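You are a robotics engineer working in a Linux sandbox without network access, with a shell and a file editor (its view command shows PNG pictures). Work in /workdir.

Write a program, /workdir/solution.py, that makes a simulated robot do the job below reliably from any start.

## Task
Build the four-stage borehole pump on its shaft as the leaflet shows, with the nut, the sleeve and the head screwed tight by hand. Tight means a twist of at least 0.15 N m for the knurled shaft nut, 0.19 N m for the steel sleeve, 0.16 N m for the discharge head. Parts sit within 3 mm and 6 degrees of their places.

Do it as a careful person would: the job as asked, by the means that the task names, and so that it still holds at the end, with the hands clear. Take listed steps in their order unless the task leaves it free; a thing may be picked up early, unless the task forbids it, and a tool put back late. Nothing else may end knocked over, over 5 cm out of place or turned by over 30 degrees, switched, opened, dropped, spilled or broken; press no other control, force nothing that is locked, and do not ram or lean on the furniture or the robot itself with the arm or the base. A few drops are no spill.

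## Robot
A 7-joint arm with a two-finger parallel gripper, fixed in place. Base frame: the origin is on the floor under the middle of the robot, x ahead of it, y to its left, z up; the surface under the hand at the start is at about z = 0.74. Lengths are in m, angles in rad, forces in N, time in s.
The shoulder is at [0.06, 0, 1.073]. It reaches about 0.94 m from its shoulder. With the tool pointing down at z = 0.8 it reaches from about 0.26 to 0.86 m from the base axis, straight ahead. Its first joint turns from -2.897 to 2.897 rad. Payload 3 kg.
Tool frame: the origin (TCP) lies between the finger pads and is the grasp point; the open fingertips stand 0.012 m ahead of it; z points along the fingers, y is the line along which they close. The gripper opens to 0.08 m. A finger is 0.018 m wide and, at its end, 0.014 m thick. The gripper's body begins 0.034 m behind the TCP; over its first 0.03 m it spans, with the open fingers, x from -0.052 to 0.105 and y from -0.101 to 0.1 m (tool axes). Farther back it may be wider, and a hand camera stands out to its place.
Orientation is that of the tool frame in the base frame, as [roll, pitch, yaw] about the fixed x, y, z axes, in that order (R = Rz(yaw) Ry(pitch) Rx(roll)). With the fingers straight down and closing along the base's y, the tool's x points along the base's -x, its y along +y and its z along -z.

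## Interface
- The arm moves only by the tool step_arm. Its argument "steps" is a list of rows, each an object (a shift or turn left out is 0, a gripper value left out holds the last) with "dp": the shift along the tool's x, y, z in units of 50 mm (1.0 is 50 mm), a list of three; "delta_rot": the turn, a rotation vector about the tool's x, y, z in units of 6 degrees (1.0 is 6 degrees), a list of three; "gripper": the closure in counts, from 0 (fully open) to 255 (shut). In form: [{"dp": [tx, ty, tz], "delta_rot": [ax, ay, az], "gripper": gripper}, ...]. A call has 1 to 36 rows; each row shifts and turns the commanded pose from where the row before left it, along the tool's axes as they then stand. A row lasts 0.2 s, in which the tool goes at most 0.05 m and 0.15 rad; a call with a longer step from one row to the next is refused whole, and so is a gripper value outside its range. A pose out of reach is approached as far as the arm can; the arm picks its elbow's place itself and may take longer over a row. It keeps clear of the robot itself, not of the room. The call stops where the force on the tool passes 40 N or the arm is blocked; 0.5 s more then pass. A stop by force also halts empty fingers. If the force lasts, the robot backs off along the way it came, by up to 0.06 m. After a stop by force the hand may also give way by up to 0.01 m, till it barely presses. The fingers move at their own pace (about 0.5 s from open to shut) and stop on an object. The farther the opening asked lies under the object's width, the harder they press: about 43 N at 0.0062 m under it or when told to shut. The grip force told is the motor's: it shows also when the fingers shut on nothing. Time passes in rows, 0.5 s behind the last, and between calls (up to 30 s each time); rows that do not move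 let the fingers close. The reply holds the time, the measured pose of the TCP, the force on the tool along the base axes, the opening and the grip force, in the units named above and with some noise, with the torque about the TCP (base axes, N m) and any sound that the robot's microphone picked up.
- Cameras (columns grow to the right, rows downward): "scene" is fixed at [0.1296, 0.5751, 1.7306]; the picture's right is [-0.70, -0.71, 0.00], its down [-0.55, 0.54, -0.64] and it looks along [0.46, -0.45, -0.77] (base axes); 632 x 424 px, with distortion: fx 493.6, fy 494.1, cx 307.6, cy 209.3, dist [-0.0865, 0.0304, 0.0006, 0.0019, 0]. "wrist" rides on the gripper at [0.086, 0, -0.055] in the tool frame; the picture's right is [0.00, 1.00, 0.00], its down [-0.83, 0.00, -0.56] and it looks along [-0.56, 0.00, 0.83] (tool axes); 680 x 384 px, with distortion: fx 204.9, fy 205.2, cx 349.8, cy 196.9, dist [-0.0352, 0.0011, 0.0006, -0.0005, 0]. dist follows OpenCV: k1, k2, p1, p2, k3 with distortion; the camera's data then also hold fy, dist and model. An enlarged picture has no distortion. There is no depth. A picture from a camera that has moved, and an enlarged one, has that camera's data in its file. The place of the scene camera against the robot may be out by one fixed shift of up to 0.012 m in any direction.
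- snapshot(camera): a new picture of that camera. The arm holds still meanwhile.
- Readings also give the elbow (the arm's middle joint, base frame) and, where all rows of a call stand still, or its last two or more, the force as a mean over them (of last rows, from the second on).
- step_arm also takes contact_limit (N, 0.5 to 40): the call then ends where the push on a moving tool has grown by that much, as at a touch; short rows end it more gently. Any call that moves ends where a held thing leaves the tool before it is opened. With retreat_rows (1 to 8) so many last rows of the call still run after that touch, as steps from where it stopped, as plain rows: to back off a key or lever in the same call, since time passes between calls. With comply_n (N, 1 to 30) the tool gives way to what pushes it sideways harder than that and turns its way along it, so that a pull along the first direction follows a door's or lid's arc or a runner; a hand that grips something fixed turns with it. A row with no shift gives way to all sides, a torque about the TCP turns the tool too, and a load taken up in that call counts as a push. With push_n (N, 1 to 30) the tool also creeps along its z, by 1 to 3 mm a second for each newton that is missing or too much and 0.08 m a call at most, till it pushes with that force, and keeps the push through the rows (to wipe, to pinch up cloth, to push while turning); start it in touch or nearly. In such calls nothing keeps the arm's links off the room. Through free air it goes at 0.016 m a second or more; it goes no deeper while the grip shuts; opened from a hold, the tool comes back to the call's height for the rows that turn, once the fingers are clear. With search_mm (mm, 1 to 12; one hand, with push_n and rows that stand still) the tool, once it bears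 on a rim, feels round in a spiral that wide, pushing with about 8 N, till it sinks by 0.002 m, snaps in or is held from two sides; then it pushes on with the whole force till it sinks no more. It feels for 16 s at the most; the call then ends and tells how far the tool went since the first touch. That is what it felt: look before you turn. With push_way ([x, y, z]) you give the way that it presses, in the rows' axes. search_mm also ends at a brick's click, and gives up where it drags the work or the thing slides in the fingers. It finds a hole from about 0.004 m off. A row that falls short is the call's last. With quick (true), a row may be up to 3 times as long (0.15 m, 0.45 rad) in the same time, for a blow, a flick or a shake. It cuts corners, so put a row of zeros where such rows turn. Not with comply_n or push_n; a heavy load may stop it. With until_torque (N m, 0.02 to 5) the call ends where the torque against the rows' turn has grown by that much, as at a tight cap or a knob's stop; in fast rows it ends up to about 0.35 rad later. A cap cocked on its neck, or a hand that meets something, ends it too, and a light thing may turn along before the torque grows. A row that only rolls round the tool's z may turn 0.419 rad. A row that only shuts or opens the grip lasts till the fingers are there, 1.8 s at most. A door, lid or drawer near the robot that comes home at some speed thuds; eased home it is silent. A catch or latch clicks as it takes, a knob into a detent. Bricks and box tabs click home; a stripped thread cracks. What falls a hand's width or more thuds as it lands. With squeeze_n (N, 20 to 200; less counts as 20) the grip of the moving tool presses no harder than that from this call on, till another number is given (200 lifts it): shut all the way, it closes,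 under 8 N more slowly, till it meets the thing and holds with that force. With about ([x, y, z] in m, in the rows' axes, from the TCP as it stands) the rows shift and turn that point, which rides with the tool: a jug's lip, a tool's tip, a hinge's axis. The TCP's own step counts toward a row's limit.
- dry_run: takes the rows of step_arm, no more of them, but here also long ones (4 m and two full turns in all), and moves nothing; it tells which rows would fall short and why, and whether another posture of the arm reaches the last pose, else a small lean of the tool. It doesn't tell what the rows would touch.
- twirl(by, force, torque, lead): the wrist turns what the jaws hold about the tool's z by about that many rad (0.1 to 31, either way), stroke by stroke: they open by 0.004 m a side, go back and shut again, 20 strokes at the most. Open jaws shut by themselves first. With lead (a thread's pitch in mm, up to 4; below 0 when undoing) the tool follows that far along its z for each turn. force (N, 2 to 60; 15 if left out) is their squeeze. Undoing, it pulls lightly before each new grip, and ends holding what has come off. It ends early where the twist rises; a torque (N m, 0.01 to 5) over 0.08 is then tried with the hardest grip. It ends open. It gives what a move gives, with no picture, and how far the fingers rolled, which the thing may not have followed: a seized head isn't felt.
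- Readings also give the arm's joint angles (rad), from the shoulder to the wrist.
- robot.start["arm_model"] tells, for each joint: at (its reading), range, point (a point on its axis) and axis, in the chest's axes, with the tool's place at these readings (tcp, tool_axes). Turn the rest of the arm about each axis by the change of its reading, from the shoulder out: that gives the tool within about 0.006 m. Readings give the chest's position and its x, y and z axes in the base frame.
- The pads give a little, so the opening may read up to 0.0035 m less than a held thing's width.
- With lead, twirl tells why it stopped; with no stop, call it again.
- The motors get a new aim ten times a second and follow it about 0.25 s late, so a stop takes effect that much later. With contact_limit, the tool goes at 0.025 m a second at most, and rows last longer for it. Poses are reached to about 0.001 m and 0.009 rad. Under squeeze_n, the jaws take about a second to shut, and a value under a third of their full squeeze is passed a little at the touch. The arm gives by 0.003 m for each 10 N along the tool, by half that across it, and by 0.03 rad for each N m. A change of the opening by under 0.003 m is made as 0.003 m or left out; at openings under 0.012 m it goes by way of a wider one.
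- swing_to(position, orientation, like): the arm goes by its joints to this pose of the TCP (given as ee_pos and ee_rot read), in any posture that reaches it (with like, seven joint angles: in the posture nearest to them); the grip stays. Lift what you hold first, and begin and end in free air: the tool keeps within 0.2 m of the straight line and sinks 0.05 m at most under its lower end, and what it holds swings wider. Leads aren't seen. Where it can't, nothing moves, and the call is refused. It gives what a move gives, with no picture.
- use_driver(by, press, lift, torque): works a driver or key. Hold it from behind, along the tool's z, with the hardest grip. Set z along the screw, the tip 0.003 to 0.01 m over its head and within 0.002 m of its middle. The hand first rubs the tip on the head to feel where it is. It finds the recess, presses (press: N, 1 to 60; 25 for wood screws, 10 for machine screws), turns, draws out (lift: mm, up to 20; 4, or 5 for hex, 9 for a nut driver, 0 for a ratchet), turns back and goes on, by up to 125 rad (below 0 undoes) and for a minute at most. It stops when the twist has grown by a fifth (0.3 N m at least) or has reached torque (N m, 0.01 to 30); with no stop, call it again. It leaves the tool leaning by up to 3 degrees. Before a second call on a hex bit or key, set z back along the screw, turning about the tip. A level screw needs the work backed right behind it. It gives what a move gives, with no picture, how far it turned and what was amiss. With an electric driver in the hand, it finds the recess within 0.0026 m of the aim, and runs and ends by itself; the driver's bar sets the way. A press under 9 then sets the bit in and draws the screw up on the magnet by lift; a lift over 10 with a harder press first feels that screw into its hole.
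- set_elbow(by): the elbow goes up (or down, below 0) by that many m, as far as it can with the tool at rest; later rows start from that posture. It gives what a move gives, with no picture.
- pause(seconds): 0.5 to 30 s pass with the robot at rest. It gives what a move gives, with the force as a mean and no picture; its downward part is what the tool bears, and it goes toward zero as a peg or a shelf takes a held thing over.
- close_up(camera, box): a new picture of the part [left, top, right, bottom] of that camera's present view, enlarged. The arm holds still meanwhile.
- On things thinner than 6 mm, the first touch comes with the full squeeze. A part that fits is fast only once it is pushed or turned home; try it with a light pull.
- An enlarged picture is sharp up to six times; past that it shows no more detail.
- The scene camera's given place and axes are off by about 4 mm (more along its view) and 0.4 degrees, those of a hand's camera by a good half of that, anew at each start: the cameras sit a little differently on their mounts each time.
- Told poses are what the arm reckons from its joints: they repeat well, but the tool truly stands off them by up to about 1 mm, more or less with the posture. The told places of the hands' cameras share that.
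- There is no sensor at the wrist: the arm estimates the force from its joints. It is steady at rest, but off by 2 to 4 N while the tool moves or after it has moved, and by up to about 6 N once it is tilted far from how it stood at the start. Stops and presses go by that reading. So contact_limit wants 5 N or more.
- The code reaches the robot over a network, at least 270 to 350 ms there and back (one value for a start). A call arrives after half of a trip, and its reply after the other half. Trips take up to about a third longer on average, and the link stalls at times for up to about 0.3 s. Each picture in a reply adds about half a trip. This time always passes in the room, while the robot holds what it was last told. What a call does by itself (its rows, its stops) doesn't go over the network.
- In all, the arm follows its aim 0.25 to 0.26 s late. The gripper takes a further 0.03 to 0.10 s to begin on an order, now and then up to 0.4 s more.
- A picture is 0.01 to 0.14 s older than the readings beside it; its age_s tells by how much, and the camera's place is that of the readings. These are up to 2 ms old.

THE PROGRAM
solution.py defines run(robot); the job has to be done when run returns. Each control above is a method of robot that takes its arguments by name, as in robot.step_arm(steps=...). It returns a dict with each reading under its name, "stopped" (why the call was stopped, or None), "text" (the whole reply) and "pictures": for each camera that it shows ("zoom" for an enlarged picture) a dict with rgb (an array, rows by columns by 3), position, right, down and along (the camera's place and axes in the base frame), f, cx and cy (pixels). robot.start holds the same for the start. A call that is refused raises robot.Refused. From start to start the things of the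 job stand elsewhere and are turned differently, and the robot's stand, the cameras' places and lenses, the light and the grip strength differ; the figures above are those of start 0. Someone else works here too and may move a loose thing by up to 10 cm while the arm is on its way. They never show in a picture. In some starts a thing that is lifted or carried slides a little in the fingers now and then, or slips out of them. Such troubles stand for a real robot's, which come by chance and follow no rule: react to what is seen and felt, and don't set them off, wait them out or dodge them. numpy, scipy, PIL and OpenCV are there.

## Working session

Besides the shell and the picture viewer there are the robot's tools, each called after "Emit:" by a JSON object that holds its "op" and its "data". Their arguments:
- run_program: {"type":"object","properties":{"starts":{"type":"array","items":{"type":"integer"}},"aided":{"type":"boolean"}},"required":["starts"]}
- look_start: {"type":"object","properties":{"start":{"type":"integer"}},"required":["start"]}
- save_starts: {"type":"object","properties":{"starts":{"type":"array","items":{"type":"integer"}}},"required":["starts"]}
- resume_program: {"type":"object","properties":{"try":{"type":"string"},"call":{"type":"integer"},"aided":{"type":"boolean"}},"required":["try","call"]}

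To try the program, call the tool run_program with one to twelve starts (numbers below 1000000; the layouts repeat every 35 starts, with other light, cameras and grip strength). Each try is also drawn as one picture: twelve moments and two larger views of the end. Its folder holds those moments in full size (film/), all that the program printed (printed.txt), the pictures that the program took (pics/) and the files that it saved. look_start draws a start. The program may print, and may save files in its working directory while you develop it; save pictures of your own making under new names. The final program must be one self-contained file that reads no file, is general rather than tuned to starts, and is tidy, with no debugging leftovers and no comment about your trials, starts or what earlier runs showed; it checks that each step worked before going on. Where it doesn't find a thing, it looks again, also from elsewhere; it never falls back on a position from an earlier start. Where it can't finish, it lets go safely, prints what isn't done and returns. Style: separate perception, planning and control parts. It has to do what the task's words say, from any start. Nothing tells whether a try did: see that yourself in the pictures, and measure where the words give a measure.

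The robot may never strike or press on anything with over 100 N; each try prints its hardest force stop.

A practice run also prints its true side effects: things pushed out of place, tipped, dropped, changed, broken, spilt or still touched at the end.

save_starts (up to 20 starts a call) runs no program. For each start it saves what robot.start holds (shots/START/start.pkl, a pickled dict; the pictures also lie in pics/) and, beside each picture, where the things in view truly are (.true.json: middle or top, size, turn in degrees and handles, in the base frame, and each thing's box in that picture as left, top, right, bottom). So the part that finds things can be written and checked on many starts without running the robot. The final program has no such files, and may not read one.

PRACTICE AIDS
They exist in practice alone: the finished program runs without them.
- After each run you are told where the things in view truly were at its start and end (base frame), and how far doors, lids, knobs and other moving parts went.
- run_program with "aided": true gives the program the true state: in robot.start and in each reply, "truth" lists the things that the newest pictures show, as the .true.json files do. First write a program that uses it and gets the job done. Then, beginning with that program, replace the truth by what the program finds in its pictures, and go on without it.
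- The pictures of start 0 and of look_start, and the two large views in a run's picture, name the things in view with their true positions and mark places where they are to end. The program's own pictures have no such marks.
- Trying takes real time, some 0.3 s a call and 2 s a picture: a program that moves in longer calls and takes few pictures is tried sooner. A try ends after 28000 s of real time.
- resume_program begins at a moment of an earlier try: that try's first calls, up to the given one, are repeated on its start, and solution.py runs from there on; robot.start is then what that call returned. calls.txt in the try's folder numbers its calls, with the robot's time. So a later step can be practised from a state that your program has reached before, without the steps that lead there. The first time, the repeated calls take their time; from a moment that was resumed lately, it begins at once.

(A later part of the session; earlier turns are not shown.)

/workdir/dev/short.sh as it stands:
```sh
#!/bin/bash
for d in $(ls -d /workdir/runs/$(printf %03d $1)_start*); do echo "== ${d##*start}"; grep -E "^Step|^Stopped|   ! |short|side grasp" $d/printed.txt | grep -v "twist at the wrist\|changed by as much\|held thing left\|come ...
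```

Emit:
{"op": "run_program", "data": {"starts": [210,211,212,213,214,215,216,217,218,219,220,221]}}

```text
start 210: the program ran to its end; ended at 1589 s after 623 calls; force stops 0; side effects: none; picture: runs/072_start210/film.png
truly, at the start (base frame, m): stage impeller middle [0.402, 0.199, 0.751], turned 1.0 degrees; diffuser bowl middle [0.645, -0.311, 0.751], turned 102.0 degrees; stage impeller middle [0.703, 0.239, 0.751], turned -90.0 degrees; diffuser bowl middle [0.811, -0.159, 0.751], turned -10.0 degrees; stage impeller middle [0.553, -0.101, 0.751], turned -120.0 degrees; diffuser bowl middle [0.815, -0.275, 0.751], turned 4.0 degrees; stage impeller middle [0.788, 0.467, 0.751], turned 145.0 degrees; diffuser bowl middle [0.685, -0.169, 0.751], turned 63.0 degrees; shaft bush middle [0.543, 0.178, 0.746], turned 46.0 degrees; valve seat middle [0.501, 0.114, 0.758], turned 88.0 degrees; check valve middle [0.774, 0.327, 0.752], turned 113.0 degrees; knurled shaft nut middle [0.735, 0.165, 0.746], turned -165.0 degrees; steel sleeve middle [0.54, -0.221, 0.768], turned 14.0 degrees; discharge head middle [0.733, -0.046, 0.759], turned 142.0 degrees
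truly, at the end (base frame, m): valve seat middle [0.655, 0.099, 0.899], turned 88.0 degrees; check valve middle [0.655, 0.099, 0.925], turned 106.0 degrees; steel sleeve middle [0.655, 0.1, 0.856], turned -77.0 degrees; discharge head middle [0.655, 0.1, 0.939], turned 129.0 degrees; leaflet middle [0.99, 0.138, 0.873], turned -85.0 degrees
[-0.1138 -0.1915  0.3067] 0.367898862122937 0.95
[618 1558 p120]    feel [-0.5382  0.0922 -0.3067] [-0.8  0.6  2.2]
[619 1560 p120]    settle [ 0.0618 -0.0078  0.1933] [-0.15   -0.1959 -0.03  ]
[620 1585 p120]    ! the twist at the wrist rose to the torque asked for None [0.6551 0.1005 0.9557] [-0.4 -1.9 -0.3] 0.0643 
[620 1585 p120]    twirl [0.6551 0.1005 0.9557] 0.0643 1.833 3
[622 1587 p121]   on pump [0.1832 0.0228 0.0608] 0.41527441308855545 0.97
The pump is built.
END [623, 1589.1, 121]

start 211: the program ran to its end; ended at 1847 s after 785 calls; force stops 0; side effects: none; picture: runs/072_start211/film.png
truly, at the start (base frame, m): stage impeller middle [0.43, 0.338, 0.751], turned 95.0 degrees; diffuser bowl middle [0.532, 0.357, 0.751], turned 31.0 degrees; stage impeller middle [0.19, 0.396, 0.751], turned 77.0 degrees; diffuser bowl middle [0.653, 0.322, 0.751], turned -137.0 degrees; stage impeller middle [0.328, 0.602, 0.751], turned 143.0 degrees; diffuser bowl middle [0.333, 0.379, 0.751], turned 134.0 degrees; stage impeller middle [0.259, 0.432, 0.751], turned 111.0 degrees; diffuser bowl middle [0.69, 0.237, 0.751], turned -164.0 degrees; shaft bush middle [0.589, 0.581, 0.746], turned 170.0 degrees; valve seat middle [0.301, 0.809, 0.758], turned 29.0 degrees; check valve middle [0.42, 0.554, 0.752], turned 115.0 degrees; knurled shaft nut middle [0.539, 0.534, 0.746], turned -105.0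 degrees; steel sleeve middle [0.778, 0.343, 0.768], turned 129.0 degrees; discharge head middle [0.603, 0.486, 0.759], turned 64.0 degrees
truly, at the end (base frame, m): valve seat middle [0.463, 0.463, 0.899], turned 1.0 degrees; check valve middle [0.463, 0.463, 0.925], turned 110.0 degrees; steel sleeve middle [0.463, 0.463, 0.856], turned -158.0 degrees; discharge head middle [0.463, 0.463, 0.939], turned -25.0 degrees; leaflet middle [0.656, 0.734, 0.873], turned -47.0 degrees
1845 -0.1636  0.0989] 0.3476470111427658 0.96
[780 1831 p169]    feel [-0.0249 -0.175   0.3011] [ 0.7 -1.   1. ]
[781 1832 p169]    settle [ 0.0751 -0.275  -0.3989] [ 0.1557 -0.1768  0.2628]
[782 1843 p169]    ! the twist at the wrist rose to the torque asked for None [0.4628 0.463  0.9547] [ 1.3 -0.9 -0.3] 0.0647 
[782 1843 p169]    twirl [0.4628 0.463  0.9547] 0.0647 0.017 2
[784 1845 p170]   on pump [ 0.1179 -0.2384  0.2203] 0.34566785793876015 0.96
The pump is built.
END [785, 1847.2, 170]

start 212: the program ran to its end; ended at 1161 s after 479 calls; force stops 0; side effects: none; picture: runs/072_start212/film.png
truly, at the start (base frame, m): stage impeller middle [0.65, -0.171, 0.751], turned -155.0 degrees; diffuser bowl middle [0.588, -0.407, 0.751], turned -130.0 degrees; stage impeller middle [0.48, 0.219, 0.751], turned 85.0 degrees; diffuser bowl middle [0.421, -0.25, 0.751], turned -109.0 degrees; stage impeller middle [0.669, 0.155, 0.751], turned 80.0 degrees; diffuser bowl middle [0.78, -0.309, 0.751], turned -109.0 degrees; stage impeller middle [0.442, -0.009, 0.751], turned 16.0 degrees; diffuser bowl middle [0.524, -0.163, 0.751], turned 7.0 degrees; shaft bush middle [0.717, 0.079, 0.746], turned 62.0 degrees; valve seat middle [0.579, 0.219, 0.758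], turned -45.0 degrees; check valve middle [0.53, 0.05, 0.752], turned -60.0 degrees; knurled shaft nut middle [0.789, 0.002, 0.746], turned 39.0 degrees; steel sleeve middle [0.555, -0.293, 0.768], turned -154.0 degrees; discharge head middle [0.755, -0.112, 0.759], turned -133.0 degrees
truly, at the end (base frame, m): valve seat middle [0.605, -0.051, 0.899], turned -55.0 degrees; check valve middle [0.605, -0.05, 0.925], turned -71.0 degrees; steel sleeve middle [0.605, -0.05, 0.856], turned -80.0 degrees; discharge head middle [0.605, -0.05, 0.939], turned -130.0 degrees; leaflet middle [0.933, 0.046, 0.873], turned -91.0 degrees
 0.1027 -0.1176  0.5616] 0.27298240880187796 0.97
[474 1131 p97]    feel [0.4437 0.549  0.4384] [ 1.6 -0.8  3.5]
[475 1132 p97]    settle [-0.0563 -0.351  -0.0616] [ 0.2155 -0.3307  0.367 ]
[476 1157 p97]    ! the twist at the wrist rose to the torque asked for None [ 0.6045 -0.0495  0.9544] [ 2.2 -0.3  2.9] 0.0652 
[476 1157 p97]    twirl [ 0.6045 -0.0495  0.9544] 0.0652 1.204 3
[478 1158 p98]   on pump [-0.066   0.1861  0.315 ] 0.2280990416881617 0.97
The pump is built.
END [479, 1160.8, 98]

start 213: the program ran to its end; ended at 1629 s after 643 calls; force stops 0; side effects: none; picture: runs/072_start213/film.png
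truly, at the start (base frame, m): stage impeller middle [0.62, -0.213, 0.751], turned -87.0 degrees; diffuser bowl middle [0.736, -0.218, 0.751], turned -36.0 degrees; stage impeller middle [0.637, 0.206, 0.751], turned -94.0 degrees; diffuser bowl middle [0.416, -0.124, 0.751], turned -172.0 degrees; stage impeller middle [0.701, 0.19, 0.751], turned -80.0 degrees; diffuser bowl middle [0.593, -0.391, 0.751], turned -41.0 degrees; stage impeller middle [0.501, -0.015, 0.751], turned -68.0 degrees; diffuser bowl middle [0.797, -0.316, 0.751], turned -158.0 degrees; shaft bush middle [0.556, 0.316, 0.746], turned 29.0 degrees; valve seat middle [0.705, 0.089, 0.758], turned 109.0 degrees; check valve middle [0.56, 0.103, 0.752], turned -171.0 degrees; knurled shaft nut middle [0.745, -0.076, 0.746], turned -22.0 degrees; steel sleeve middle [0.44, -0.342, 0.768], turned 35.0 degrees; discharge head middle [0.675, -0.31, 0.759], turned -91.0 degrees
truly, at the end (base frame, m): valve seat middle [0.605, -0.101, 0.899], turned 110.0 degrees; check valve middle [0.604, -0.101, 0.925], turned 170.0 degrees; steel sleeve middle [0.605, -0.1, 0.856], turned -56.0 degrees; discharge head middle [0.605, -0.1, 0.939], turned -70.0 degrees; leaflet middle [0.942, 0.015, 0.873], turned -101.0 degrees
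0.3251  0.1407] 0.4284824755338601 0.95
[638 1601 p127]    feel [-0.191   0.0955  0.0593] [-0.9  1.   1. ]
[639 1602 p127]    settle [-0.391   0.1955  0.0593] [ 0.0158 -0.3817  0.2737]
[640 1625 p127]    ! the twist at the wrist rose to the torque asked for None [ 0.6044 -0.1     0.9545] [-1.1  1.2 -0.5] 0.0652 
[640 1625 p127]    twirl [ 0.6044 -0.1     0.9545] 0.0652 0.593 3
[642 1627 p128]   on pump [ 0.1448  0.1281 -0.3321] 0.36318311533191644 0.99
The pump is built.
END [643, 1629.1, 128]

start 214: the program ran to its end; ended at 525 s after 282 calls; force stops 0; side effects: none; picture: runs/072_start214/film.png
truly, at the start (base frame, m): stage impeller middle [0.425, 0.587, 0.751], turned 34.0 degrees; diffuser bowl middle [0.368, 0.341, 0.751], turned -123.0 degrees; stage impeller middle [0.296, 0.503, 0.751], turned -104.0 degrees; diffuser bowl middle [0.451, 0.199, 0.751], turned 112.0 degrees; stage impeller middle [0.17, 0.587, 0.751], turned -47.0 degrees; diffuser bowl middle [0.574, 0.132, 0.751], turned 136.0 degrees; stage impeller middle [0.24, 0.684, 0.751], turned -169.0 degrees; diffuser bowl middle [0.627, 0.212, 0.751], turned 141.0 degrees; shaft bush middle [0.66, 0.386, 0.746], turned -57.0 degrees; valve seat middle [0.361, 0.639, 0.758], turned 174.0 degrees; check valve middle [0.547, 0.61, 0.752], turned 6.0 degrees; knurled shaft nut middle [0.466, 0.545, 0.746], turned 30.0 degrees; steel sleeve middle [0.808, 0.34, 0.768], turned -177.0 degrees; discharge head middle [0.623, 0.477, 0.759], turned 152.0 degrees
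truly, at the end (base frame, m): diffuser bowl middle [0.498, 0.428, 0.804], turned -130.0 degrees; diffuser bowl middle [0.498, 0.428, 0.826], turned 129.0 degrees; diffuser bowl middle [0.499, 0.428, 0.87], turned 170.0 degrees; diffuser bowl middle [0.498, 0.429, 0.848], turned 166.0 degrees; valve seat middle [0.361, 0.639, 0.758], turned 174.0 degrees; check valve middle [0.547, 0.61, 0.752], turned 6.0 degrees; knurled shaft nut middle [0.512, 0.753, 0.751], turned 65.0 degrees; steel sleeve middle [0.808, 0.34, 0.768], turned -177.0 degrees; discharge head middle [0.623, 0.477, 0.759], turned 152.0 degrees; leaflet middle [0.705, 0.725, 0.873], turned -42.0 degrees
tep_arm", steps=rows[first:first + ROWS_PER_CALL], **options))
               ~~~~~~~~~^^^^^^^^^^^^^^^^^^^^^^^^^^^^^^^^^^^^^^^^^^^^^^^^^^^^^^^^^^^^^^^^
  File "solution.py", line 1412, in _ask
    return getattr(self.robot, control)(**arguments)
           ~~~~~~~~~~~~~~~~~~~~~~~~~~~~^^^^^^^^^^^^^
  File "solution.py", line 2188, in f
    if GUARD[1] > 4 + GUARD[0]: raise RuntimeError("guard")
                                ^^^^^^^^^^^^^^^^^^^^^^^^^^^
RuntimeError: guard

END [283, 524.1, 76]

start 215: the program ran to its end; ended at 1755 s after 703 calls; force stops 0; side effects: none; picture: runs/072_start215/film.png
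truly, at the start (base frame, m): stage impeller middle [0.698, 0.527, 0.751], turned -135.0 degrees; diffuser bowl middle [0.567, 0.216, 0.751], turned 52.0 degrees; stage impeller middle [0.369, 0.209, 0.751], turned -171.0 degrees; diffuser bowl middle [0.648, 0.161, 0.751], turned 91.0 degrees; stage impeller middle [0.487, 0.258, 0.751], turned -87.0 degrees; diffuser bowl middle [0.768, 0.25, 0.751], turned -156.0 degrees; stage impeller middle [0.328, 0.419, 0.751], turned 180.0 degrees; diffuser bowl middle [0.539, 0.456, 0.751], turned 51.0 degrees; shaft bush middle [0.503, 0.383, 0.746], turned 156.0 degrees; valve seat middle [0.47, 0.496, 0.758], turned 159.0 degrees; check valve middle [0.811, 0.183, 0.752], turned 106.0 degrees; knurled shaft nut middle [0.626, 0.445, 0.746], turned 114.0 degrees; steel sleeve middle [0.801, 0.023, 0.768], turned 6.0 degrees; discharge head middle [0.696, 0.385, 0.759], turned -143.0 degrees
truly, at the end (base frame, m): valve seat middle [0.604, 0.321, 0.899], turned 149.0 degrees; check valve middle [0.605, 0.321, 0.925], turned 121.0 degrees; steel sleeve middle [0.605, 0.322, 0.856], turned 16.0 degrees; discharge head middle [0.605, 0.322, 0.939], turned -115.0 degrees; leaflet middle [0.9, 0.532, 0.873], turned -43.0 degrees
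ump [ 0.3707 -0.2538  0.5266] 0.3650926922991102 0.96
[698 1726 p148]    feel [ 0.2005  0.0384 -0.0266] [-0.5 -2.3 -2.4]
[699 1727 p148]    settle [0.2005 0.0384 0.2734] [-0.0022  0.1465 -0.042 ]
[700 1751 p148]    ! the twist at the wrist rose to the torque asked for None [0.6043 0.3227 0.9551] [ 1.1 -2.8 -2.3] 0.0651 
[700 1751 p148]    twirl [0.6043 0.3227 0.9551] 0.0651 1.03 3
[702 1753 p149]   on pump [0.0739 0.2335 0.3773] 0.3147931932986461 0.96
The pump is built.
END [703, 1754.9, 149]

start 216: the program ran to its end; ended at 1181 s after 481 calls; force stops 0; side effects: none; picture: runs/072_start216/film.png
truly, at the start (base frame, m): stage impeller middle [0.647, -0.387, 0.751], turned 170.0 degrees; diffuser bowl middle [0.104, -0.786, 0.751], turned 121.0 degrees; stage impeller middle [0.569, -0.237, 0.751], turned 97.0 degrees; diffuser bowl middle [0.102, -0.375, 0.751], turned 8.0 degrees; stage impeller middle [0.16, -0.459, 0.751], turned 60.0 degrees; diffuser bowl middle [0.233, -0.393, 0.751], turned -132.0 degrees; stage impeller middle [0.491, -0.289, 0.751], turned 87.0 degrees; diffuser bowl middle [0.35, -0.686, 0.751], turned -132.0 degrees; shaft bush middle [0.381, -0.352, 0.746], turned 55.0 degrees; valve seat middle [0.234, -0.281, 0.758], turned -36.0 degrees; check valve middle [0.267, -0.619, 0.752], turned -120.0 degrees; knurled shaft nut middle [0.519, -0.486, 0.746], turned 159.0 degrees; steel sleeve middle [0.175, -0.683, 0.768], turned -180.0 degrees; discharge head middle [0.424, -0.629, 0.759], turned 118.0 degrees
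truly, at the end (base frame, m): valve seat middle [0.358, -0.498, 0.899], turned -41.0 degrees; check valve middle [0.358, -0.497, 0.925], turned -108.0 degrees; steel sleeve middle [0.357, -0.499, 0.856], turned -138.0 degrees; discharge head middle [0.357, -0.499, 0.939], turned 127.0 degrees; leaflet middle [0.576, -0.719, 0.873], turned -134.0 degrees
 -0.1736 -0.0278] 0.17215496184101167 0.96
[476 1164 p104]    feel [ 0.8987  0.0533 -0.3722] [-0.6  0.8  0.4]
[477 1165 p104]    settle [0.1987 0.5533 0.6278] [ 0.0564  0.0717 -0.314 ]
[478 1177 p104]    ! the twist at the wrist rose to the torque asked for None [ 0.3574 -0.4977  0.9557] [-0.3  0.6 -0.7] 0.0645 
[478 1177 p104]    twirl [ 0.3574 -0.4977  0.9557] 0.0645 0.035 2
[480 1179 p105]   on pump [-0.0091 -0.0753 -0.2714] 0.24371850431607678 0.93
The pump is built.
END [481, 1181.1, 105]

start 217: the program ran to its end; ended at 1587 s after 656 calls; force stops 0; side effects: none; picture: runs/072_start217/film.png
truly, at the start (base frame, m): stage impeller middle [0.663, 0.242, 0.751], turned 94.0 degrees; diffuser bowl middle [0.478, -0.103, 0.751], turned -74.0 degrees; stage impeller middle [0.469, -0.024, 0.751], turned -43.0 degrees; diffuser bowl middle [0.664, -0.24, 0.751], turned 124.0 degrees; stage impeller middle [0.658, 0.063, 0.751], turned 115.0 degrees; diffuser bowl middle [0.542, -0.224, 0.751], turned 16.0 degrees; stage impeller middle [0.405, -0.162, 0.751], turned -170.0 degrees; diffuser bowl middle [0.529, -0.31, 0.751], turned 138.0 degrees; shaft bush middle [0.511, 0.212, 0.746], turned -150.0 degrees; valve seat middle [0.585, 0.142, 0.758], turned -164.0 degrees; check valve middle [0.714, 0.129, 0.752], turned 123.0 degrees; knurled shaft nut middle [0.726,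 -0.063, 0.746], turned 47.0 degrees; steel sleeve middle [0.794, -0.43, 0.768], turned -51.0 degrees; discharge head middle [0.776, -0.15, 0.759], turned -102.0 degrees
truly, at the end (base frame, m): valve seat middle [0.605, -0.1, 0.899], turned 174.0 degrees; check valve middle [0.605, -0.1, 0.925], turned 99.0 degrees; steel sleeve middle [0.605, -0.1, 0.856], turned -73.0 degrees; discharge head middle [0.605, -0.1, 0.939], turned -92.0 degrees; leaflet middle [0.965, -0.109, 0.873], turned -101.0 degrees
  0.0383  0.4878] 0.34400550591860374 0.96
[651 1557 p139]    feel [ 0.2208 -0.113   0.2122] [-2.2 -1.1  2.8]
[652 1558 p139]    settle [ 0.2208 -0.113   0.3122] [-0.1857 -0.2458  0.1259]
[653 1584 p139]    ! the twist at the wrist rose to the torque asked for None [ 0.6049 -0.1007  0.9556] [-1.3 -1.   0.6] 0.0654 
[653 1584 p139]    twirl [ 0.6049 -0.1007  0.9556] 0.0654 2.129 3
[655 1585 p140]   on pump [0.2668 0.1579 0.1806] 0.29555616653594047 0.97
The pump is built.
END [656, 1587.3, 140]

start 218: the program ran to its end; ended at 995 s after 425 calls; force stops 0; side effects: none; picture: runs/072_start218/film.png
truly, at the start (base frame, m): stage impeller middle [0.483, 0.087, 0.751], turned 91.0 degrees; diffuser bowl middle [0.664, -0.349, 0.751], turned -153.0 degrees; stage impeller middle [0.616, 0.289, 0.751], turned 13.0 degrees; diffuser bowl middle [0.467, -0.227, 0.751], turned 46.0 degrees; stage impeller middle [0.44, 0.218, 0.751], turned 160.0 degrees; diffuser bowl middle [0.591, -0.252, 0.751], turned 169.0 degrees; stage impeller middle [0.52, 0.161, 0.751], turned 16.0 degrees; diffuser bowl middle [0.728, -0.192, 0.751], turned 169.0 degrees; shaft bush middle [0.798, 0.092, 0.746], turned -179.0 degrees; valve seat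 middle [0.375, 0.092, 0.758], turned -55.0 degrees; check valve middle [0.539, 0.078, 0.752], turned -4.0 degrees; knurled shaft nut middle [0.65, 0.106, 0.746], turned -86.0 degrees; steel sleeve middle [0.6, -0.142, 0.768], turned -175.0 degrees; discharge head middle [0.768, -0.083, 0.759], turned -79.0 degrees
truly, at the end (base frame, m): valve seat middle [0.605, 0.0, 0.899], turned -75.0 degrees; check valve middle [0.605, 0.001, 0.925], turned -14.0 degrees; steel sleeve middle [0.605, 0.0, 0.856], turned -74.0 degrees; discharge head middle [0.605, 0.0, 0.939], turned -70.0 degrees; leaflet middle [0.958, -0.072, 0.873], turned -92.0 degrees
 on pump [ 0.0551 -0.1652  0.2765] 0.29063891671125 0.94
[419 965 p85]    feel [-0.173  -0.5423  0.0235] [ 1.  -1.  -1.2]
[421 968 p85]    settle [-0.373  -0.1423  0.0235] [ 0.1399 -0.0436 -0.0253]
[422 991 p85]    ! the twist at the wrist rose to the torque asked for None [ 0.6053 -0.0009  0.9557] [ 2.1 -1.4 -0.1] 0.0651 
[422 991 p85]    twirl [ 0.6053 -0.0009  0.9557] 0.0651 1.03 3
[424 992 p86]   on pump [0.1212 0.1426 0.1969] 0.3846719838368181 0.97
The pump is built.
END [425, 994.9, 86]

start 219: the program ran to its end; ended at 1643 s after 654 calls; force stops 0; side effects: none; picture: runs/072_start219/film.png
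truly, at the start (base frame, m): stage impeller middle [0.528, 0.165, 0.751], turned -7.0 degrees; diffuser bowl middle [0.629, 0.221, 0.751], turned 1.0 degrees; stage impeller middle [0.374, 0.417, 0.751], turned -4.0 degrees; diffuser bowl middle [0.865, 0.18, 0.751], turned 11.0 degrees; stage impeller middle [0.57, 0.098, 0.751], turned -125.0 degrees; diffuser bowl middle [0.777, 0.277, 0.751], turned -148.0 degrees; stage impeller middle [0.459, 0.328, 0.751], turned -46.0 degrees; diffuser bowl middle [0.926, 0.067, 0.751], turned 126.0 degrees; shaft bush middle [0.729, 0.457, 0.746], turned 84.0 degrees; valve seat middle [0.499, 0.433, 0.758], turned 77.0 degrees; check valve middle [0.623, 0.533, 0.752], turned 68.0 degrees; knurled shaft nut middle [0.639, 0.463, 0.746], turned -141.0 degrees; steel sleeve middle [0.702, 0.053, 0.768], turned -6.0 degrees; discharge head middle [0.744, 0.359, 0.759], turned -38.0 degrees
truly, at the end (base frame, m): valve seat middle [0.604, 0.322, 0.899], turned 73.0 degrees; check valve middle [0.605, 0.322, 0.925], turned 56.0 degrees; steel sleeve middle [0.605, 0.322, 0.856], turned 10.0 degrees; discharge head middle [0.605, 0.322, 0.939], turned -53.0 degrees; leaflet middle [0.783, 0.596, 0.873], turned -44.0 degrees
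551 -0.225   0.1921] 0.34395621369574836 0.97
[649 1614 p124]    feel [ 0.2105 -0.2766  0.4079] [ 1.   1.9 -1.1]
[650 1615 p124]    settle [-0.2895  0.1234  0.3079] [ 0.1618 -0.1273 -0.2121]
[651 1639 p124]    ! the twist at the wrist rose to the torque asked for None [0.605  0.3207 0.9554] [ 0.   0.9 -1.3] 0.0643 
[651 1639 p124]    twirl [0.605  0.3207 0.9554] 0.0643 1.204 3
[653 1641 p125]   on pump [-0.1683  0.0011 -0.277 ] 0.43424986849630803 0.95
The pump is built.
END [654, 1643.0, 125]

start 220: the program ran to its end; ended at 1164 s after 477 calls; force stops 0; side effects: none; picture: runs/072_start220/film.png
truly, at the start (base frame, m): stage impeller middle [0.218, 0.708, 0.751], turned -46.0 degrees; diffuser bowl middle [0.513, 0.633, 0.751], turned 47.0 degrees; stage impeller middle [0.329, 0.507, 0.751], turned 83.0 degrees; diffuser bowl middle [0.6, 0.335, 0.751], turned -175.0 degrees; stage impeller middle [0.256, 0.424, 0.751], turned -121.0 degrees; diffuser bowl middle [0.652, 0.398, 0.751], turned 44.0 degrees; stage impeller middle [0.369, 0.652, 0.751], turned 155.0 degrees; diffuser bowl middle [0.343, 0.256, 0.751], turned -15.0 degrees; shaft bush middle [0.452, 0.679, 0.746], turned -40.0 degrees; valve seat middle [0.138, 0.632, 0.758], turned 138.0 degrees; check valve middle [0.429, 0.567, 0.752], turned -112.0 degrees; knurled shaft nut middle [0.511, 0.538, 0.746], turned -52.0 degrees; steel sleeve middle [0.798, 0.374, 0.768], turned 171.0 degrees; discharge head middle [0.612, 0.532, 0.759], turned 132.0 degrees
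truly, at the end (base frame, m): valve seat middle [0.463, 0.463, 0.899], turned 103.0 degrees; check valve middle [0.462, 0.462, 0.925], turned -116.0 degrees; steel sleeve middle [0.463, 0.463, 0.856], turned -25.0 degrees; discharge head middle [0.463, 0.463, 0.939], turned 133.0 degrees; leaflet middle [0.592, 0.805, 0.873], turned -49.0 degrees
pump [ 0.2814 -0.2301  0.6285] 0.36897136003382014 0.98
[470 1132 p95]    feel [-0.1717 -0.5593  0.5715] [-0.9 -1.3  2.1]
[473 1136 p95]    settle [-0.1717  0.4407 -0.3285] [-0.0893 -0.1508 -0.1287]
[474 1160 p95]    ! the twist at the wrist rose to the torque asked for None [0.4622 0.4647 0.9545] [-0.7  0.2 -0.3] 0.0643 
[474 1160 p95]    twirl [0.4622 0.4647 0.9545] 0.0643 1.204 3
[476 1162 p96]   on pump [0.0593 0.1769 0.2121] 0.3096475952271521 0.96
The pump is built.
END [477, 1164.1, 96]

start 221: the program ran to its end; ended at 1684 s after 643 calls; force stops 0; side effects: none; picture: runs/072_start221/film.png
truly, at the start (base frame, m): stage impeller middle [0.289, 0.616, 0.751], turned -32.0 degrees; diffuser bowl middle [0.614, 0.302, 0.751], turned -56.0 degrees; stage impeller middle [0.448, 0.633, 0.751], turned -44.0 degrees; diffuser bowl middle [0.51, 0.247, 0.751], turned -124.0 degrees; stage impeller middle [0.81, 0.472, 0.751], turned 79.0 degrees; diffuser bowl middle [0.853, 0.387, 0.751], turned -7.0 degrees; stage impeller middle [0.493, 0.34, 0.751], turned 84.0 degrees; diffuser bowl middle [0.773, 0.317, 0.751], turned 50.0 degrees; shaft bush middle [0.345, 0.338, 0.746], turned -62.0 degrees; valve seat middle [0.365, 0.545, 0.758], turned -49.0 degrees; check valve middle [0.415, 0.735, 0.752], turned -157.0 degrees; knurled shaft nut middle [0.613, 0.558, 0.746], turned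 -3.0 degrees; steel sleeve middle [0.71, 0.176, 0.768], turned -30.0 degrees; discharge head middle [0.64, 0.416, 0.759], turned 137.0 degrees
truly, at the end (base frame, m): valve seat middle [0.533, 0.463, 0.899], turned -64.0 degrees; check valve middle [0.534, 0.463, 0.925], turned -165.0 degrees; steel sleeve middle [0.534, 0.463, 0.856], turned -127.0 degrees; discharge head middle [0.534, 0.463, 0.939], turned 165.0 degrees; leaflet middle [0.677, 0.735, 0.873], turned -34.0 degrees
.0599 -0.1458  0.8563] 0.2852953084290103 0.96
[638 1654 p126]    feel [ 0.0302  0.0697 -0.2563] [-1.8 -0.5  1.3]
[639 1655 p126]    settle [-0.0698  0.0697  0.0437] [-0.0309  0.014   0.0884]
[640 1680 p126]    ! the twist at the wrist rose to the torque asked for None [0.5339 0.4639 0.9559] [-1.4 -0.2 -0.3] 0.0651 
[640 1680 p126]    twirl [0.5339 0.4639 0.9559] 0.0651 1.92 3
[642 1682 p127]   on pump [-0.0881  0.2377  0.1936] 0.36989494798930816 0.97
The pump is built.
END [643, 1683.9, 127]
```

```bash
cd /workdir && dev/short.sh 072 | cut -c1-250; n=$(grep -n "STEP 9" runs/072_start214/printed.txt | head -1 | cut -d: -f1); sed -n "$n,\$p" runs/072_start214/printed.txt | cut -c1-260 | head -50
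```

```text
== 156
Step 13: no thread is found; the steel sleeve has to be turned over.
== 157
Step 13: no thread is found; the steel sleeve has to be turned over.
== 158
Step 3: the stage impeller is no longer where it was.
Step 10: the shaft nut slipped in the fingers.
[299 648 p71]    ! it turns too hard, or the strokes slip, at about 0.28 N m None [0.6047 0.2498 0.9097] [0.5 0.7 0.2] 0.0339 
Step 13: no thread is found; the steel sleeve has to be turned over.
== 159
Step 13: no thread is found; the steel sleeve has to be turned over.
== 175
Step 13: no thread is found; the steel sleeve has to be turned over.
== 176
== 177
Step 1: the fingers missed the stage impeller.
Step 8: the diffuser bowl slipped in the fingers.
== 178
Step 13: no thread is found; the steel sleeve has to be turned over.
== 179
== 180
Step 13: no thread is found; the steel sleeve has to be turned over.
== 181
Step 13: the steel sleeve slipped in the fingers.
Step 13: no thread is found; the steel sleeve has to be turned over.
Step 14: the discharge head slipped in the fingers.
== 182
Step 13: no thread is found; the steel sleeve has to be turned over.
[230 406 p58] STEP 9 shaft nut [0.41, 0.361, 0.386, 1.953, -0.176, 0.857, -1.21]
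[233 411 p59]   look shaft nut [0.4664 0.545  0.746 ] [1.82 0.64] 0 [0.96, 0.96]
[234 411 p59]   grasp [ 0.93  0.68  0.76  0.   -0.    1.69] True 0.04 0.0
[236 416 p59]    elbow [ 0.77  0.47  0.19  1.61 -0.1   1.07 -1.64] [0.204, 0.1607, 1.3179] time_s: 416.0
ee_pos: [0.4667, 0.5451, 1.0005]
ee_rot: [-3.138, 0.0, -0.517]
force: [-0.5, -1.0, 0.5
[238 418 p60]   hover [-0.3434  0.1649] 0.92
[239 422 p60]    feel [-0.2491 -0.0398 -0.5   ] [-1.5 -0.8  0.7]
[240 423 p60]    grip 0.021 27.2
[242 428 p60]    ! stopped in row 7: the held thing left the tool; the commanded pose is  thud [0.4945 0.448  0.9316] [-0.4 -0.1  0.5] 0.0 
Step 10: the shaft nut slipped in the fingers.
[242 428 p60] STEP 9 shaft nut [0.66, 0.391, 0.152, 1.918, -0.075, 0.838, -1.702]
[256 453 p66] survey [('nut', 0.51, 0.749), ('seat', 0.365, 0.639), ('sleeve', 0.808, 0.338), ('valve', 0.547, 0.605), ('head', 0.622, 0.475)]
[259 459 p67]   on pump [-0.06  0.09 -2.05] 0.07838984462284548 0.34
[261 460 p68]   on pump [-0.12  0.17 -2.21] 0.21352793955705424 0.34
[263 465 p68]    feel [-0.2011 -0.4632  0.5   ] [-0.9 -0.4  1.2]
[264 466 p68]    probe 0.0135 0.013199999999999998 0.0
[268 473 p69]   look shaft nut [0.5123 0.7538 0.7506] [2.51 4.34] 90 [0.61, 0.61, 0.39, 0.34, 0.57, 0.56, 0.77, 0.34, 0.6]
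Step 10: the shaft nut lies out of reach.
[268 473 p69] STEP 9 shaft nut [1.016, 0.728, 0.023, 1.173, -0.017, 1.239, 0.0]
[270 484 p70] survey [('sleeve', 0.809, 0.338), ('seat', 0.354, 0.646), ('valve', 0.546, 0.606), ('head', 0.621, 0.473), ('nut', 0.508, 0.749)]
[272 490 p71]   look shaft nut [0.5119 0.7532 0.7506] [3.94 3.93] 90 [0.59, 0.59, 0.36, 0.31, 0.57, 0.56, 0.77, 0.35, 0.57]
Step 10: the shaft nut lies out of reach.
[272 490 p71] STEP 9 shaft nut [1.005, 0.747, 0.042, 1.143, -0.031, 1.258, 0.019]
[274 501 p72] survey [('sleeve', 0.809, 0.338), ('head', 0.621, 0.473), ('seat', 0.364, 0.641), ('valve', 0.544, 0.61), ('nut', 0.51, 0.748)]
[276 506 p73]   look shaft nut [0.5119 0.7535 0.7506] [1.6  5.29] 90 [0.53, 0.53, 0.36, 0.31, 0.56, 0.55, 0.82]
Step 10: the shaft nut lies out of reach.
[276 506 p73] STEP 9 shaft nut [1.019, 0.728, 0.01, 1.175, -0.002, 1.236, -0.009]
[280 519 p75] survey [('sleeve', 0.809, 0.339), ('seat', 0.359, 0.64), ('valve', 0.546, 0.606), ('head', 0.622, 0.475), ('nut', 0.509, 0.75)]
[282 524 p76]   look shaft nut [0.5122 0.7531 0.7506] [3.28 2.9 ] 90 [0.64, 0.64, 0.37, 0.34, 0.55, 0.54, 0.73, 0.34, 0.58]
Step 10: the shaft nut lies out of reach.
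[282 524 p76] STEP 9 shaft nut [1.009, 0.726, 0.035, 1.178, -0.021, 1.232, 0.01]
              ~~~~~~~^^^^^^^^^^^^^^^
  File "solution.py", line 1721, in survey
    self.look_from(tool_pose(away + turn + shift, radius - inward * (radius < 0.5), 1.06))
    ~~~~~~~~~~~~~~^^^^^^^^^^^^^^^^^^^^^^^^^^^^^^^^^^^^^^^^^^^^^^^^^^^^^^^^^^^^^^^^^^^^^^^^
  File "solution.py", line 1660, in look_from
    self.go(viewpoint, opening=0.08)
    ~~~~~~~^^^^^^^^^^^^^^^^^^^^^^^^^
  File "solution.py", line 1652, in go
    arm.move(way[-1], pace, opening, via=way[1:-1])
    ~~~~~~~~^^^^^^^^^^^^^^^^^^^^^^^^^^^^^^^^^^^^^^^
  File "solution.py", line 1456, in move
    self._follow(goal, pace, opening, via)
    ~~~~~~~~~~~~^^^^^^^^^^^^^^^^^^^^^^^^^^
  File "solution.py", line 1446, in _follow
    self._read(self._ask("step_arm", steps=rows[first:first + ROWS_PER_CALL], **options))
               ~~~~~~~~~^^^^^^^^^^^^^^^^^^^^^^^^^^^^^^^^^^^^^^^^^^^^^^^^^^^^^^^^^^^^^^^^
  File "solution.py", line 1412, in _ask
```

```bash
cd /workdir && cat dev/src/40_survey.py
```

```text
# ======================================================================================
# Perception: colour survey of the bench
# ======================================================================================

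def tones(rgb):
    """Per pixel, in logarithms: red over green, blue over green, brightness."""
    log = cv2.GaussianBlur(np.log(rgb.astype(np.float32) + 8), (0, 0), 0.7)
    return np.dstack([log[..., 0] - log[..., 1], log[..., 2] - log[..., 1], log.mean(axis=2)])


def colour_masks(tone):
    """Sorts tones, taken relative to the bench top's, into the colours of the job."""
    red, blue, bright = np.moveaxis(tone, -1, 0)
    grey = (red + blue > 0.065) & (np.abs(red - 0.07) < 0.12) & (np.abs(blue - 0.1) < 0.14)
    warm = (blue < -0.2) & (red > 0.08) & (red < 0.6)
    return {"bench": (np.hypot(red, blue) < 0.05) & (bright > -0.7) & (bright < 0.45),
            "red": (red > 0.4) & (blue > -0.3),
            "blue": blue - red > 0.6,
            "brass": warm,
            "yellow": warm & (blue < -0.7) & (bright > -0.3),
            "grey": grey | (bright > 0.55) | (bright < -1.2),
            "dark": grey & (bright < -0.25) & (blue > red),
            "pale": grey & (bright > -0.35) & (red > blue + 0.02),
            "steel": grey & (bright > -0.25) & (red < blue + 0.025) | (bright > 0.65)}


def disc(radius):
    return cv2.getStructuringElement(cv2.MORPH_ELLIPSE, (int(radius) * 2 + 1,) * 2)


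def mean_under(kernel, values):
    return cv2.filter2D(values.astype(np.float32), -1, kernel / np.float32(kernel.sum()),
                        borderType=cv2.BORDER_CONSTANT)


def grown(mask, radius):
    return cv2.dilate(mask.astype(np.uint8), disc(radius)) > 0


def square_grid(half, step):
    axis = np.arange(-round(half / step), round(half / step) + 1) * step
    return np.array([[x, y, 0] for x in axis for y in axis])


class Patch:
    """A square piece of the bench as one view shows it, redrawn as if from straight above."""
    CELL = 2 * MM
    HEIGHT = TABLE_Z + 10 * MM

    def __init__(self, view, centre, half):
        self.view = view
        axis = np.arange(-half, half, self.CELL)
        x, y = np.meshgrid(centre[0] + axis, centre[1] + axis, indexing="ij")
        self.points = np.dstack([x, y, np.full(x.shape, self.HEIGHT)])
        self.in_view = view.shows(self.points)
        tone = sample(tones(view.rgb), view.project(self.points))
        tone -= self._bench_tone(tone)
        for _ in range(2):
            bare = (colour_masks(tone)["bench"] & self.in_view).astype(np.float32)
            tone -= cv2.GaussianBlur(tone * bare[..., None], (0, 0), 20) / (
                cv2.GaussianBlur(bare, (0, 0), 20)[..., None] + 0.02)
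        self.masks = {name: mask & self.in_view for name, mask in colour_masks(tone).items()}
        self.masks["open"] = self.in_view.copy()

    def _bench_tone(self, tone):
        """The commonest tone among the greenest third of the patch."""
        values = tone[self.in_view] if self.in_view.any() else np.zeros((1, 3), np.float32)
        values = values[::max(1, len(values) // 20000)]
        tint = values[:, :2].max(axis=1)
        common = np.median(values[tint <= np.percentile(tint, 35)], axis=0)
        for _ in range(4):
            alike = np.hypot(*(values - common)[:, :2].T) < 0.04
            common = np.median(values[alike], axis=0) if alike.any() else common
        return common

    def cells_of(self, points):
        """The cells (row, column) in which these points are seen."""
        eye = self.view.pose.p
        depth = np.maximum(eye[2] - points[..., 2:], 0.02)
        shadow = eye + (points - eye) * (eye[2] - self.HEIGHT) / depth
        return np.round((shadow - self.points[0, 0])[..., :2] / self.CELL).astype(np.int32)

    def point_at(self, cell, z):
        """The point at height z that is seen in this cell."""
        eye = self.view.pose.p
        point = self.points[0, 0] + np.array([cell[0], cell[1], 0]) * self.CELL
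        return eye + (point - eye) * (eye[2] - z) / (eye[2] - self.HEIGHT)

    def cover_of(self, corners):
        """The cells that the convex body with these corners covers in the view."""
        hull = cv2.convexHull(np.ascontiguousarray(self.cells_of(corners)[:, ::-1]))
        return cv2.fillConvexPoly(np.zeros(self.in_view.shape, np.uint8), hull, 1) > 0

    def blank(self, cells):
        for mask in self.masks.values():
            mask &= ~cells

    def blank_surroundings(self):
        """Leaves out what is not bench top and is too large for a part or runs out of view."""
        other = cv2.morphologyEx((self.masks["open"] & ~self.masks["bench"]).astype(np.uint8),
                                 cv2.MORPH_OPEN, disc(2))
        _, labels, stats, _ = cv2.connectedComponentsWithStats(other)
        unwanted = np.hypot(stats[:, 2], stats[:, 3]) * self.CELL > 0.4
        unwanted[np.unique(labels[grown(~np.pad(self.in_view[1:-1, 1:-1], 1), 3)])] = True
        unwanted[0] = False
        self.blank(grown(unwanted[labels], 2))

    def spots(self, colour, radius, least):
        """The cells in which a round spot of this colour and size lies, the best first."""
        mask, radius = self.masks[colour], radius / self.CELL
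        ring = disc(1.35 * radius + 5)
        ring -= np.pad(disc(1.35 * radius + 1), 4)
        score = cv2.GaussianBlur(mean_under(disc(radius), mask) - 0.8 * mean_under(ring, mask), (0, 0), 1.5)
        cells = np.argwhere((score == cv2.dilate(score, disc(radius))) & (score > least))
        return sorted(cells, key=lambda cell: -score[tuple(cell)])


def find_stand(patch):
    """The rough place of a blue plate with a brass middle; None if there is none."""
    blue, brass = patch.masks["blue"], patch.masks["brass"]
    score = (np.minimum(mean_under(disc(30), blue), 0.5) * np.minimum(mean_under(disc(26), brass), 0.15)
             * mean_under(disc(28), blue | brass) * (mean_under(disc(70), patch.masks["bench"]) > 0.35))
    if score.max() < 0.015:
        return None
    return patch.point_at(np.unravel_index(score.argmax(), score.shape), TABLE_Z + 12 * MM)


LEAFLET_HALF_WIDTH, LEAFLET_DEPTH, LEAFLET_HEIGHT = 0.205, 0.145, 0.265


def leaflet_points(across, up):
    """Points of the leaflet's leaning face; its frame sits on its foot, x pointing backwards."""
    across, up = (g.ravel() for g in np.meshgrid(across, up))
    return np.c_[up * LEAFLET_DEPTH, across * LEAFLET_HALF_WIDTH, up * LEAFLET_HEIGHT]


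def find_leaflet(views, stand):
    """The leaflet's pose, from the large pale sheet near the stand; None if there is none."""
    sheets = []
    for view in views:
        tone = tones(view.rgb)
        around = view.project(prism(stand, 0.11, 0, sides=90))
        tone -= np.median(sample(tone, around[view.in_frame(around)]), axis=0)
        paper = (colour_masks(tone)["pale"] & (tone[..., 2] > 0.1)).astype(np.float32)
        sheets.append(cv2.GaussianBlur(paper, (0, 0), 1.5))
    foot = np.linspace(-0.9, 0.9, 9)
    inside = np.vstack([leaflet_points([-0.95, -0.5, 0, 0.5, 0.95], np.linspace(0.1, 0.95, 6)),
                        leaflet_points(foot, [0.035])])
    outside = np.vstack([leaflet_points([-1.07, 1.07], np.linspace(0.05, 0.9, 6)),
                         leaflet_points(foot, [0]) - [0.015, 0, 0]])

    def paper_share(points):
        return np.mean([sample(s, v.project(points)).mean(axis=1) for v, s in zip(views, sheets)], axis=0)

    def best_of(places, yaws):
        scores = np.array([paper_share(places[:, None] + inside @ rot_z(yaw).T)
                           - paper_share(places[:, None] + outside @ rot_z(yaw).T) for yaw in yaws])
        i, j = np.unravel_index(scores.argmax(), scores.shape)
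        return scores[i, j], yaws[i], places[j]

    away = heading(stand.p - SHOULDER)
    score, yaw, place = best_of(stand.p + 0.25 * level(away) + square_grid(0.24, 0.016),
                                away + np.arange(-64, 65, 8) * DEG)
    score, yaw, place = best_of(place + square_grid(0.03, 0.004), yaw + np.arange(-8, 9, 2) * DEG)
    return Pose(place, rot_z(yaw)) if score > 0.15 else None


def find_standing_sleeve(patch):
    """The sleeve on its end. Its wall mirrors the bench; only its rim shows, as a thin ring."""
    top = TABLE_Z + SLEEVE_SHAPE.height
    eye = patch.view.pose.p[2]
    radius = 0.027 / patch.CELL * (eye - patch.HEIGHT) / (eye - top)
    steel = patch.masks["steel"]
    size = int(radius) + 8

    def on_ring(ring_radius, mask):
        ring = cv2.circle(np.zeros((2 * size + 1,) * 2, np.uint8), (size, size), round(ring_radius), 1)
        return mean_under(ring, mask)

    score = on_ring(radius, grown(steel, 1)) - on_ring(radius - 6, steel) - on_ring(radius + 6, steel)
    if score.max() < 0.65:
        return None
    return Thing(SLEEVE, standing_at(patch.point_at(np.unravel_index(score.argmax(), score.shape), top)))


def find_lying_sleeve(patch):
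    """The sleeve on its side, where its outline best covers steel; None if there is none."""
    steel, grey = patch.masks["steel"], patch.masks["grey"] | patch.masks["steel"]
    density = mean_under(disc(18), steel)
    if density.max() < 0.25:
        return None
    rough, reach = np.array(np.unravel_index(density.argmax(), density.shape)), 60
    place = patch.point_at(rough, TABLE_Z + SLEEVE_SHAPE.radius)

    def around(mask, half):
        return np.pad(mask, half)[rough[0]:rough[0] + 2 * half + 1, rough[1]:rough[1] + 2 * half + 1]

    steel, grey, bench = (around(m, 2 * reach) for m in (steel, grey, patch.masks["bench"]))
    best = (0.42, None)
    for yaw in np.arange(0, 180, 4) * DEG:
        pose = resting_at(SLEEVE_SHAPE, place, yaw, 90 * DEG)
        outline = around(patch.cover_of(prism(pose, SLEEVE_SHAPE.radius, SLEEVE_SHAPE.height)), reach)
        border = grown(outline, 5) & ~outline
        score = mean_under(outline, 0.3 * steel + 0.7 * grey - 0.3 * bench) - 0.3 * mean_under(border, grey)
        cell = np.array(np.unravel_index(score.argmax(), score.shape))
        if score.max() > best[0]:
            centre = patch.point_at(rough + cell - 2 * reach, TABLE_Z + SLEEVE_SHAPE.radius)
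            best = score.max(), Thing(SLEEVE, resting_at(SLEEVE_SHAPE, centre, yaw, 90 * DEG))
    return best[1]


def find_things(patch):
    """The loose parts in a patch, by colour and size. Each is blanked once it is found."""
    things = []

    def take(thing):
        things.append(thing)
        patch.blank(grown(patch.cover_of(thing.outline()), 2))

    sleeve = find_standing_sleeve(patch) or find_lying_sleeve(patch)
    if sleeve:
        take(sleeve)
    for kind, least in ((SEAT, 0.4), (VALVE, 0.48), (HEAD, 0.55), (BOWL, 0.4), (IMPELLER, 0.36),
                        (VALVE, 0.3), (NUT, 0.36), (BUSH, 0.33)):
        for cell in patch.spots(kind.colour, kind.shape.radius, least):
            if patch.masks["open"][tuple(cell)]:
                take(Thing(kind, standing_at(patch.point_at(cell, TABLE_Z + 0.45 * kind.shape.height))))
    return things


class Bench:
    """What is known of the bench: the stand, the leaflet, the loose parts, the bare top."""
    HALF = 0.66
    STEEPEST_VIEW = 48 * DEG

    def __init__(self, stand, leaflet):
        self.stand, self.leaflet = stand, leaflet
        self.middle = stand.p.copy()
        self.stack_top = TABLE_Z + 53 * MM
        self.things = []
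        self.top = None

    def update(self, view):
        """Takes in a wide view: adds what it shows and forgets what has left its place."""
        patch = Patch(view, self.middle, self.HALF)
        eye = view.pose.p
        steep = np.linalg.norm((patch.points - eye)[..., :2], axis=-1) < (
            (eye[2] - TABLE_Z) * np.tan(self.STEEPEST_VIEW))
        bare = patch.masks["bench"] & steep
        self.top = bare if self.top is None else self.top | bare
        self.things = [t for t in self.things if not self._is_bare(patch, bare, t)]

        patch.blank(patch.cover_of(prism(self.stand, 0.033, self.stack_top - TABLE_Z + 0.003)))
        patch.blank(patch.cover_of(prism(self.stand, 0.008, SHAFT_TOP - TABLE_Z + 0.003)))
        patch.masks["blue"] &= ~patch.cover_of(prism(self.stand, 0.086, 0.008, 4, 45 * DEG))
        if self.leaflet:
            patch.blank(patch.cover_of(self.leaflet.apply(np.vstack([
                leaflet_points([-1.05, 1.05], [-0.03, 1.03]), [[0.21, 0.215, 0], [0.21, -0.215, 0]]]))))
        patch.blank_surroundings()
        for thing in find_things(patch):
            cell = np.clip(patch.cells_of(thing.centre), 0, len(steep) - 1)
            if steep[tuple(cell)]:
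                self.note(thing)

    @staticmethod
    def _is_bare(patch, bare, thing):
        shape = thing.kind.shape
        top = thing.centre + abs(thing.pose.R[2, 2]) * shape.height / 2 * UP
        cover = patch.cover_of(prism(Pose(top), shape.radius, 0))
        return cover.any() and bare[cover].mean() > 0.87

    def note(self, thing):
        """Records a thing in place of any that were believed to be where it is."""
        self.things = [t for t in self.things if gap(t.centre, thing.centre) > 0.8 * (
            t.kind.shape.radius + thing.kind.shape.radius)] + [thing]

    def forget(self, thing):
        self.things = [t for t in self.things if t is not thing]

    def with_only(self, things, stack_top=None):
        """The bench as it would be with just these things, and the pump built up so high."""
        other = copy.copy(self)
        other.things, other.stack_top = things, stack_top or self.stack_top
        return other

    def edge_distance(self, points):
        """How far these points lie inside the part of the bench top that has been seen."""
        solid = cv2.morphologyEx(np.pad(self.top, 60).astype(np.uint8), cv2.MORPH_CLOSE, disc(18))
        _, labels, stats, _ = cv2.connectedComponentsWithStats(1 - solid)
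        solid |= (stats[:, cv2.CC_STAT_AREA] * Patch.CELL ** 2 < 0.05)[labels]
        depth = cv2.distanceTransform(solid, cv2.DIST_L2, 3) * Patch.CELL
        return sample(depth, ((points - self.middle)[..., 1::-1] + self.HALF) / Patch.CELL + 60)
```

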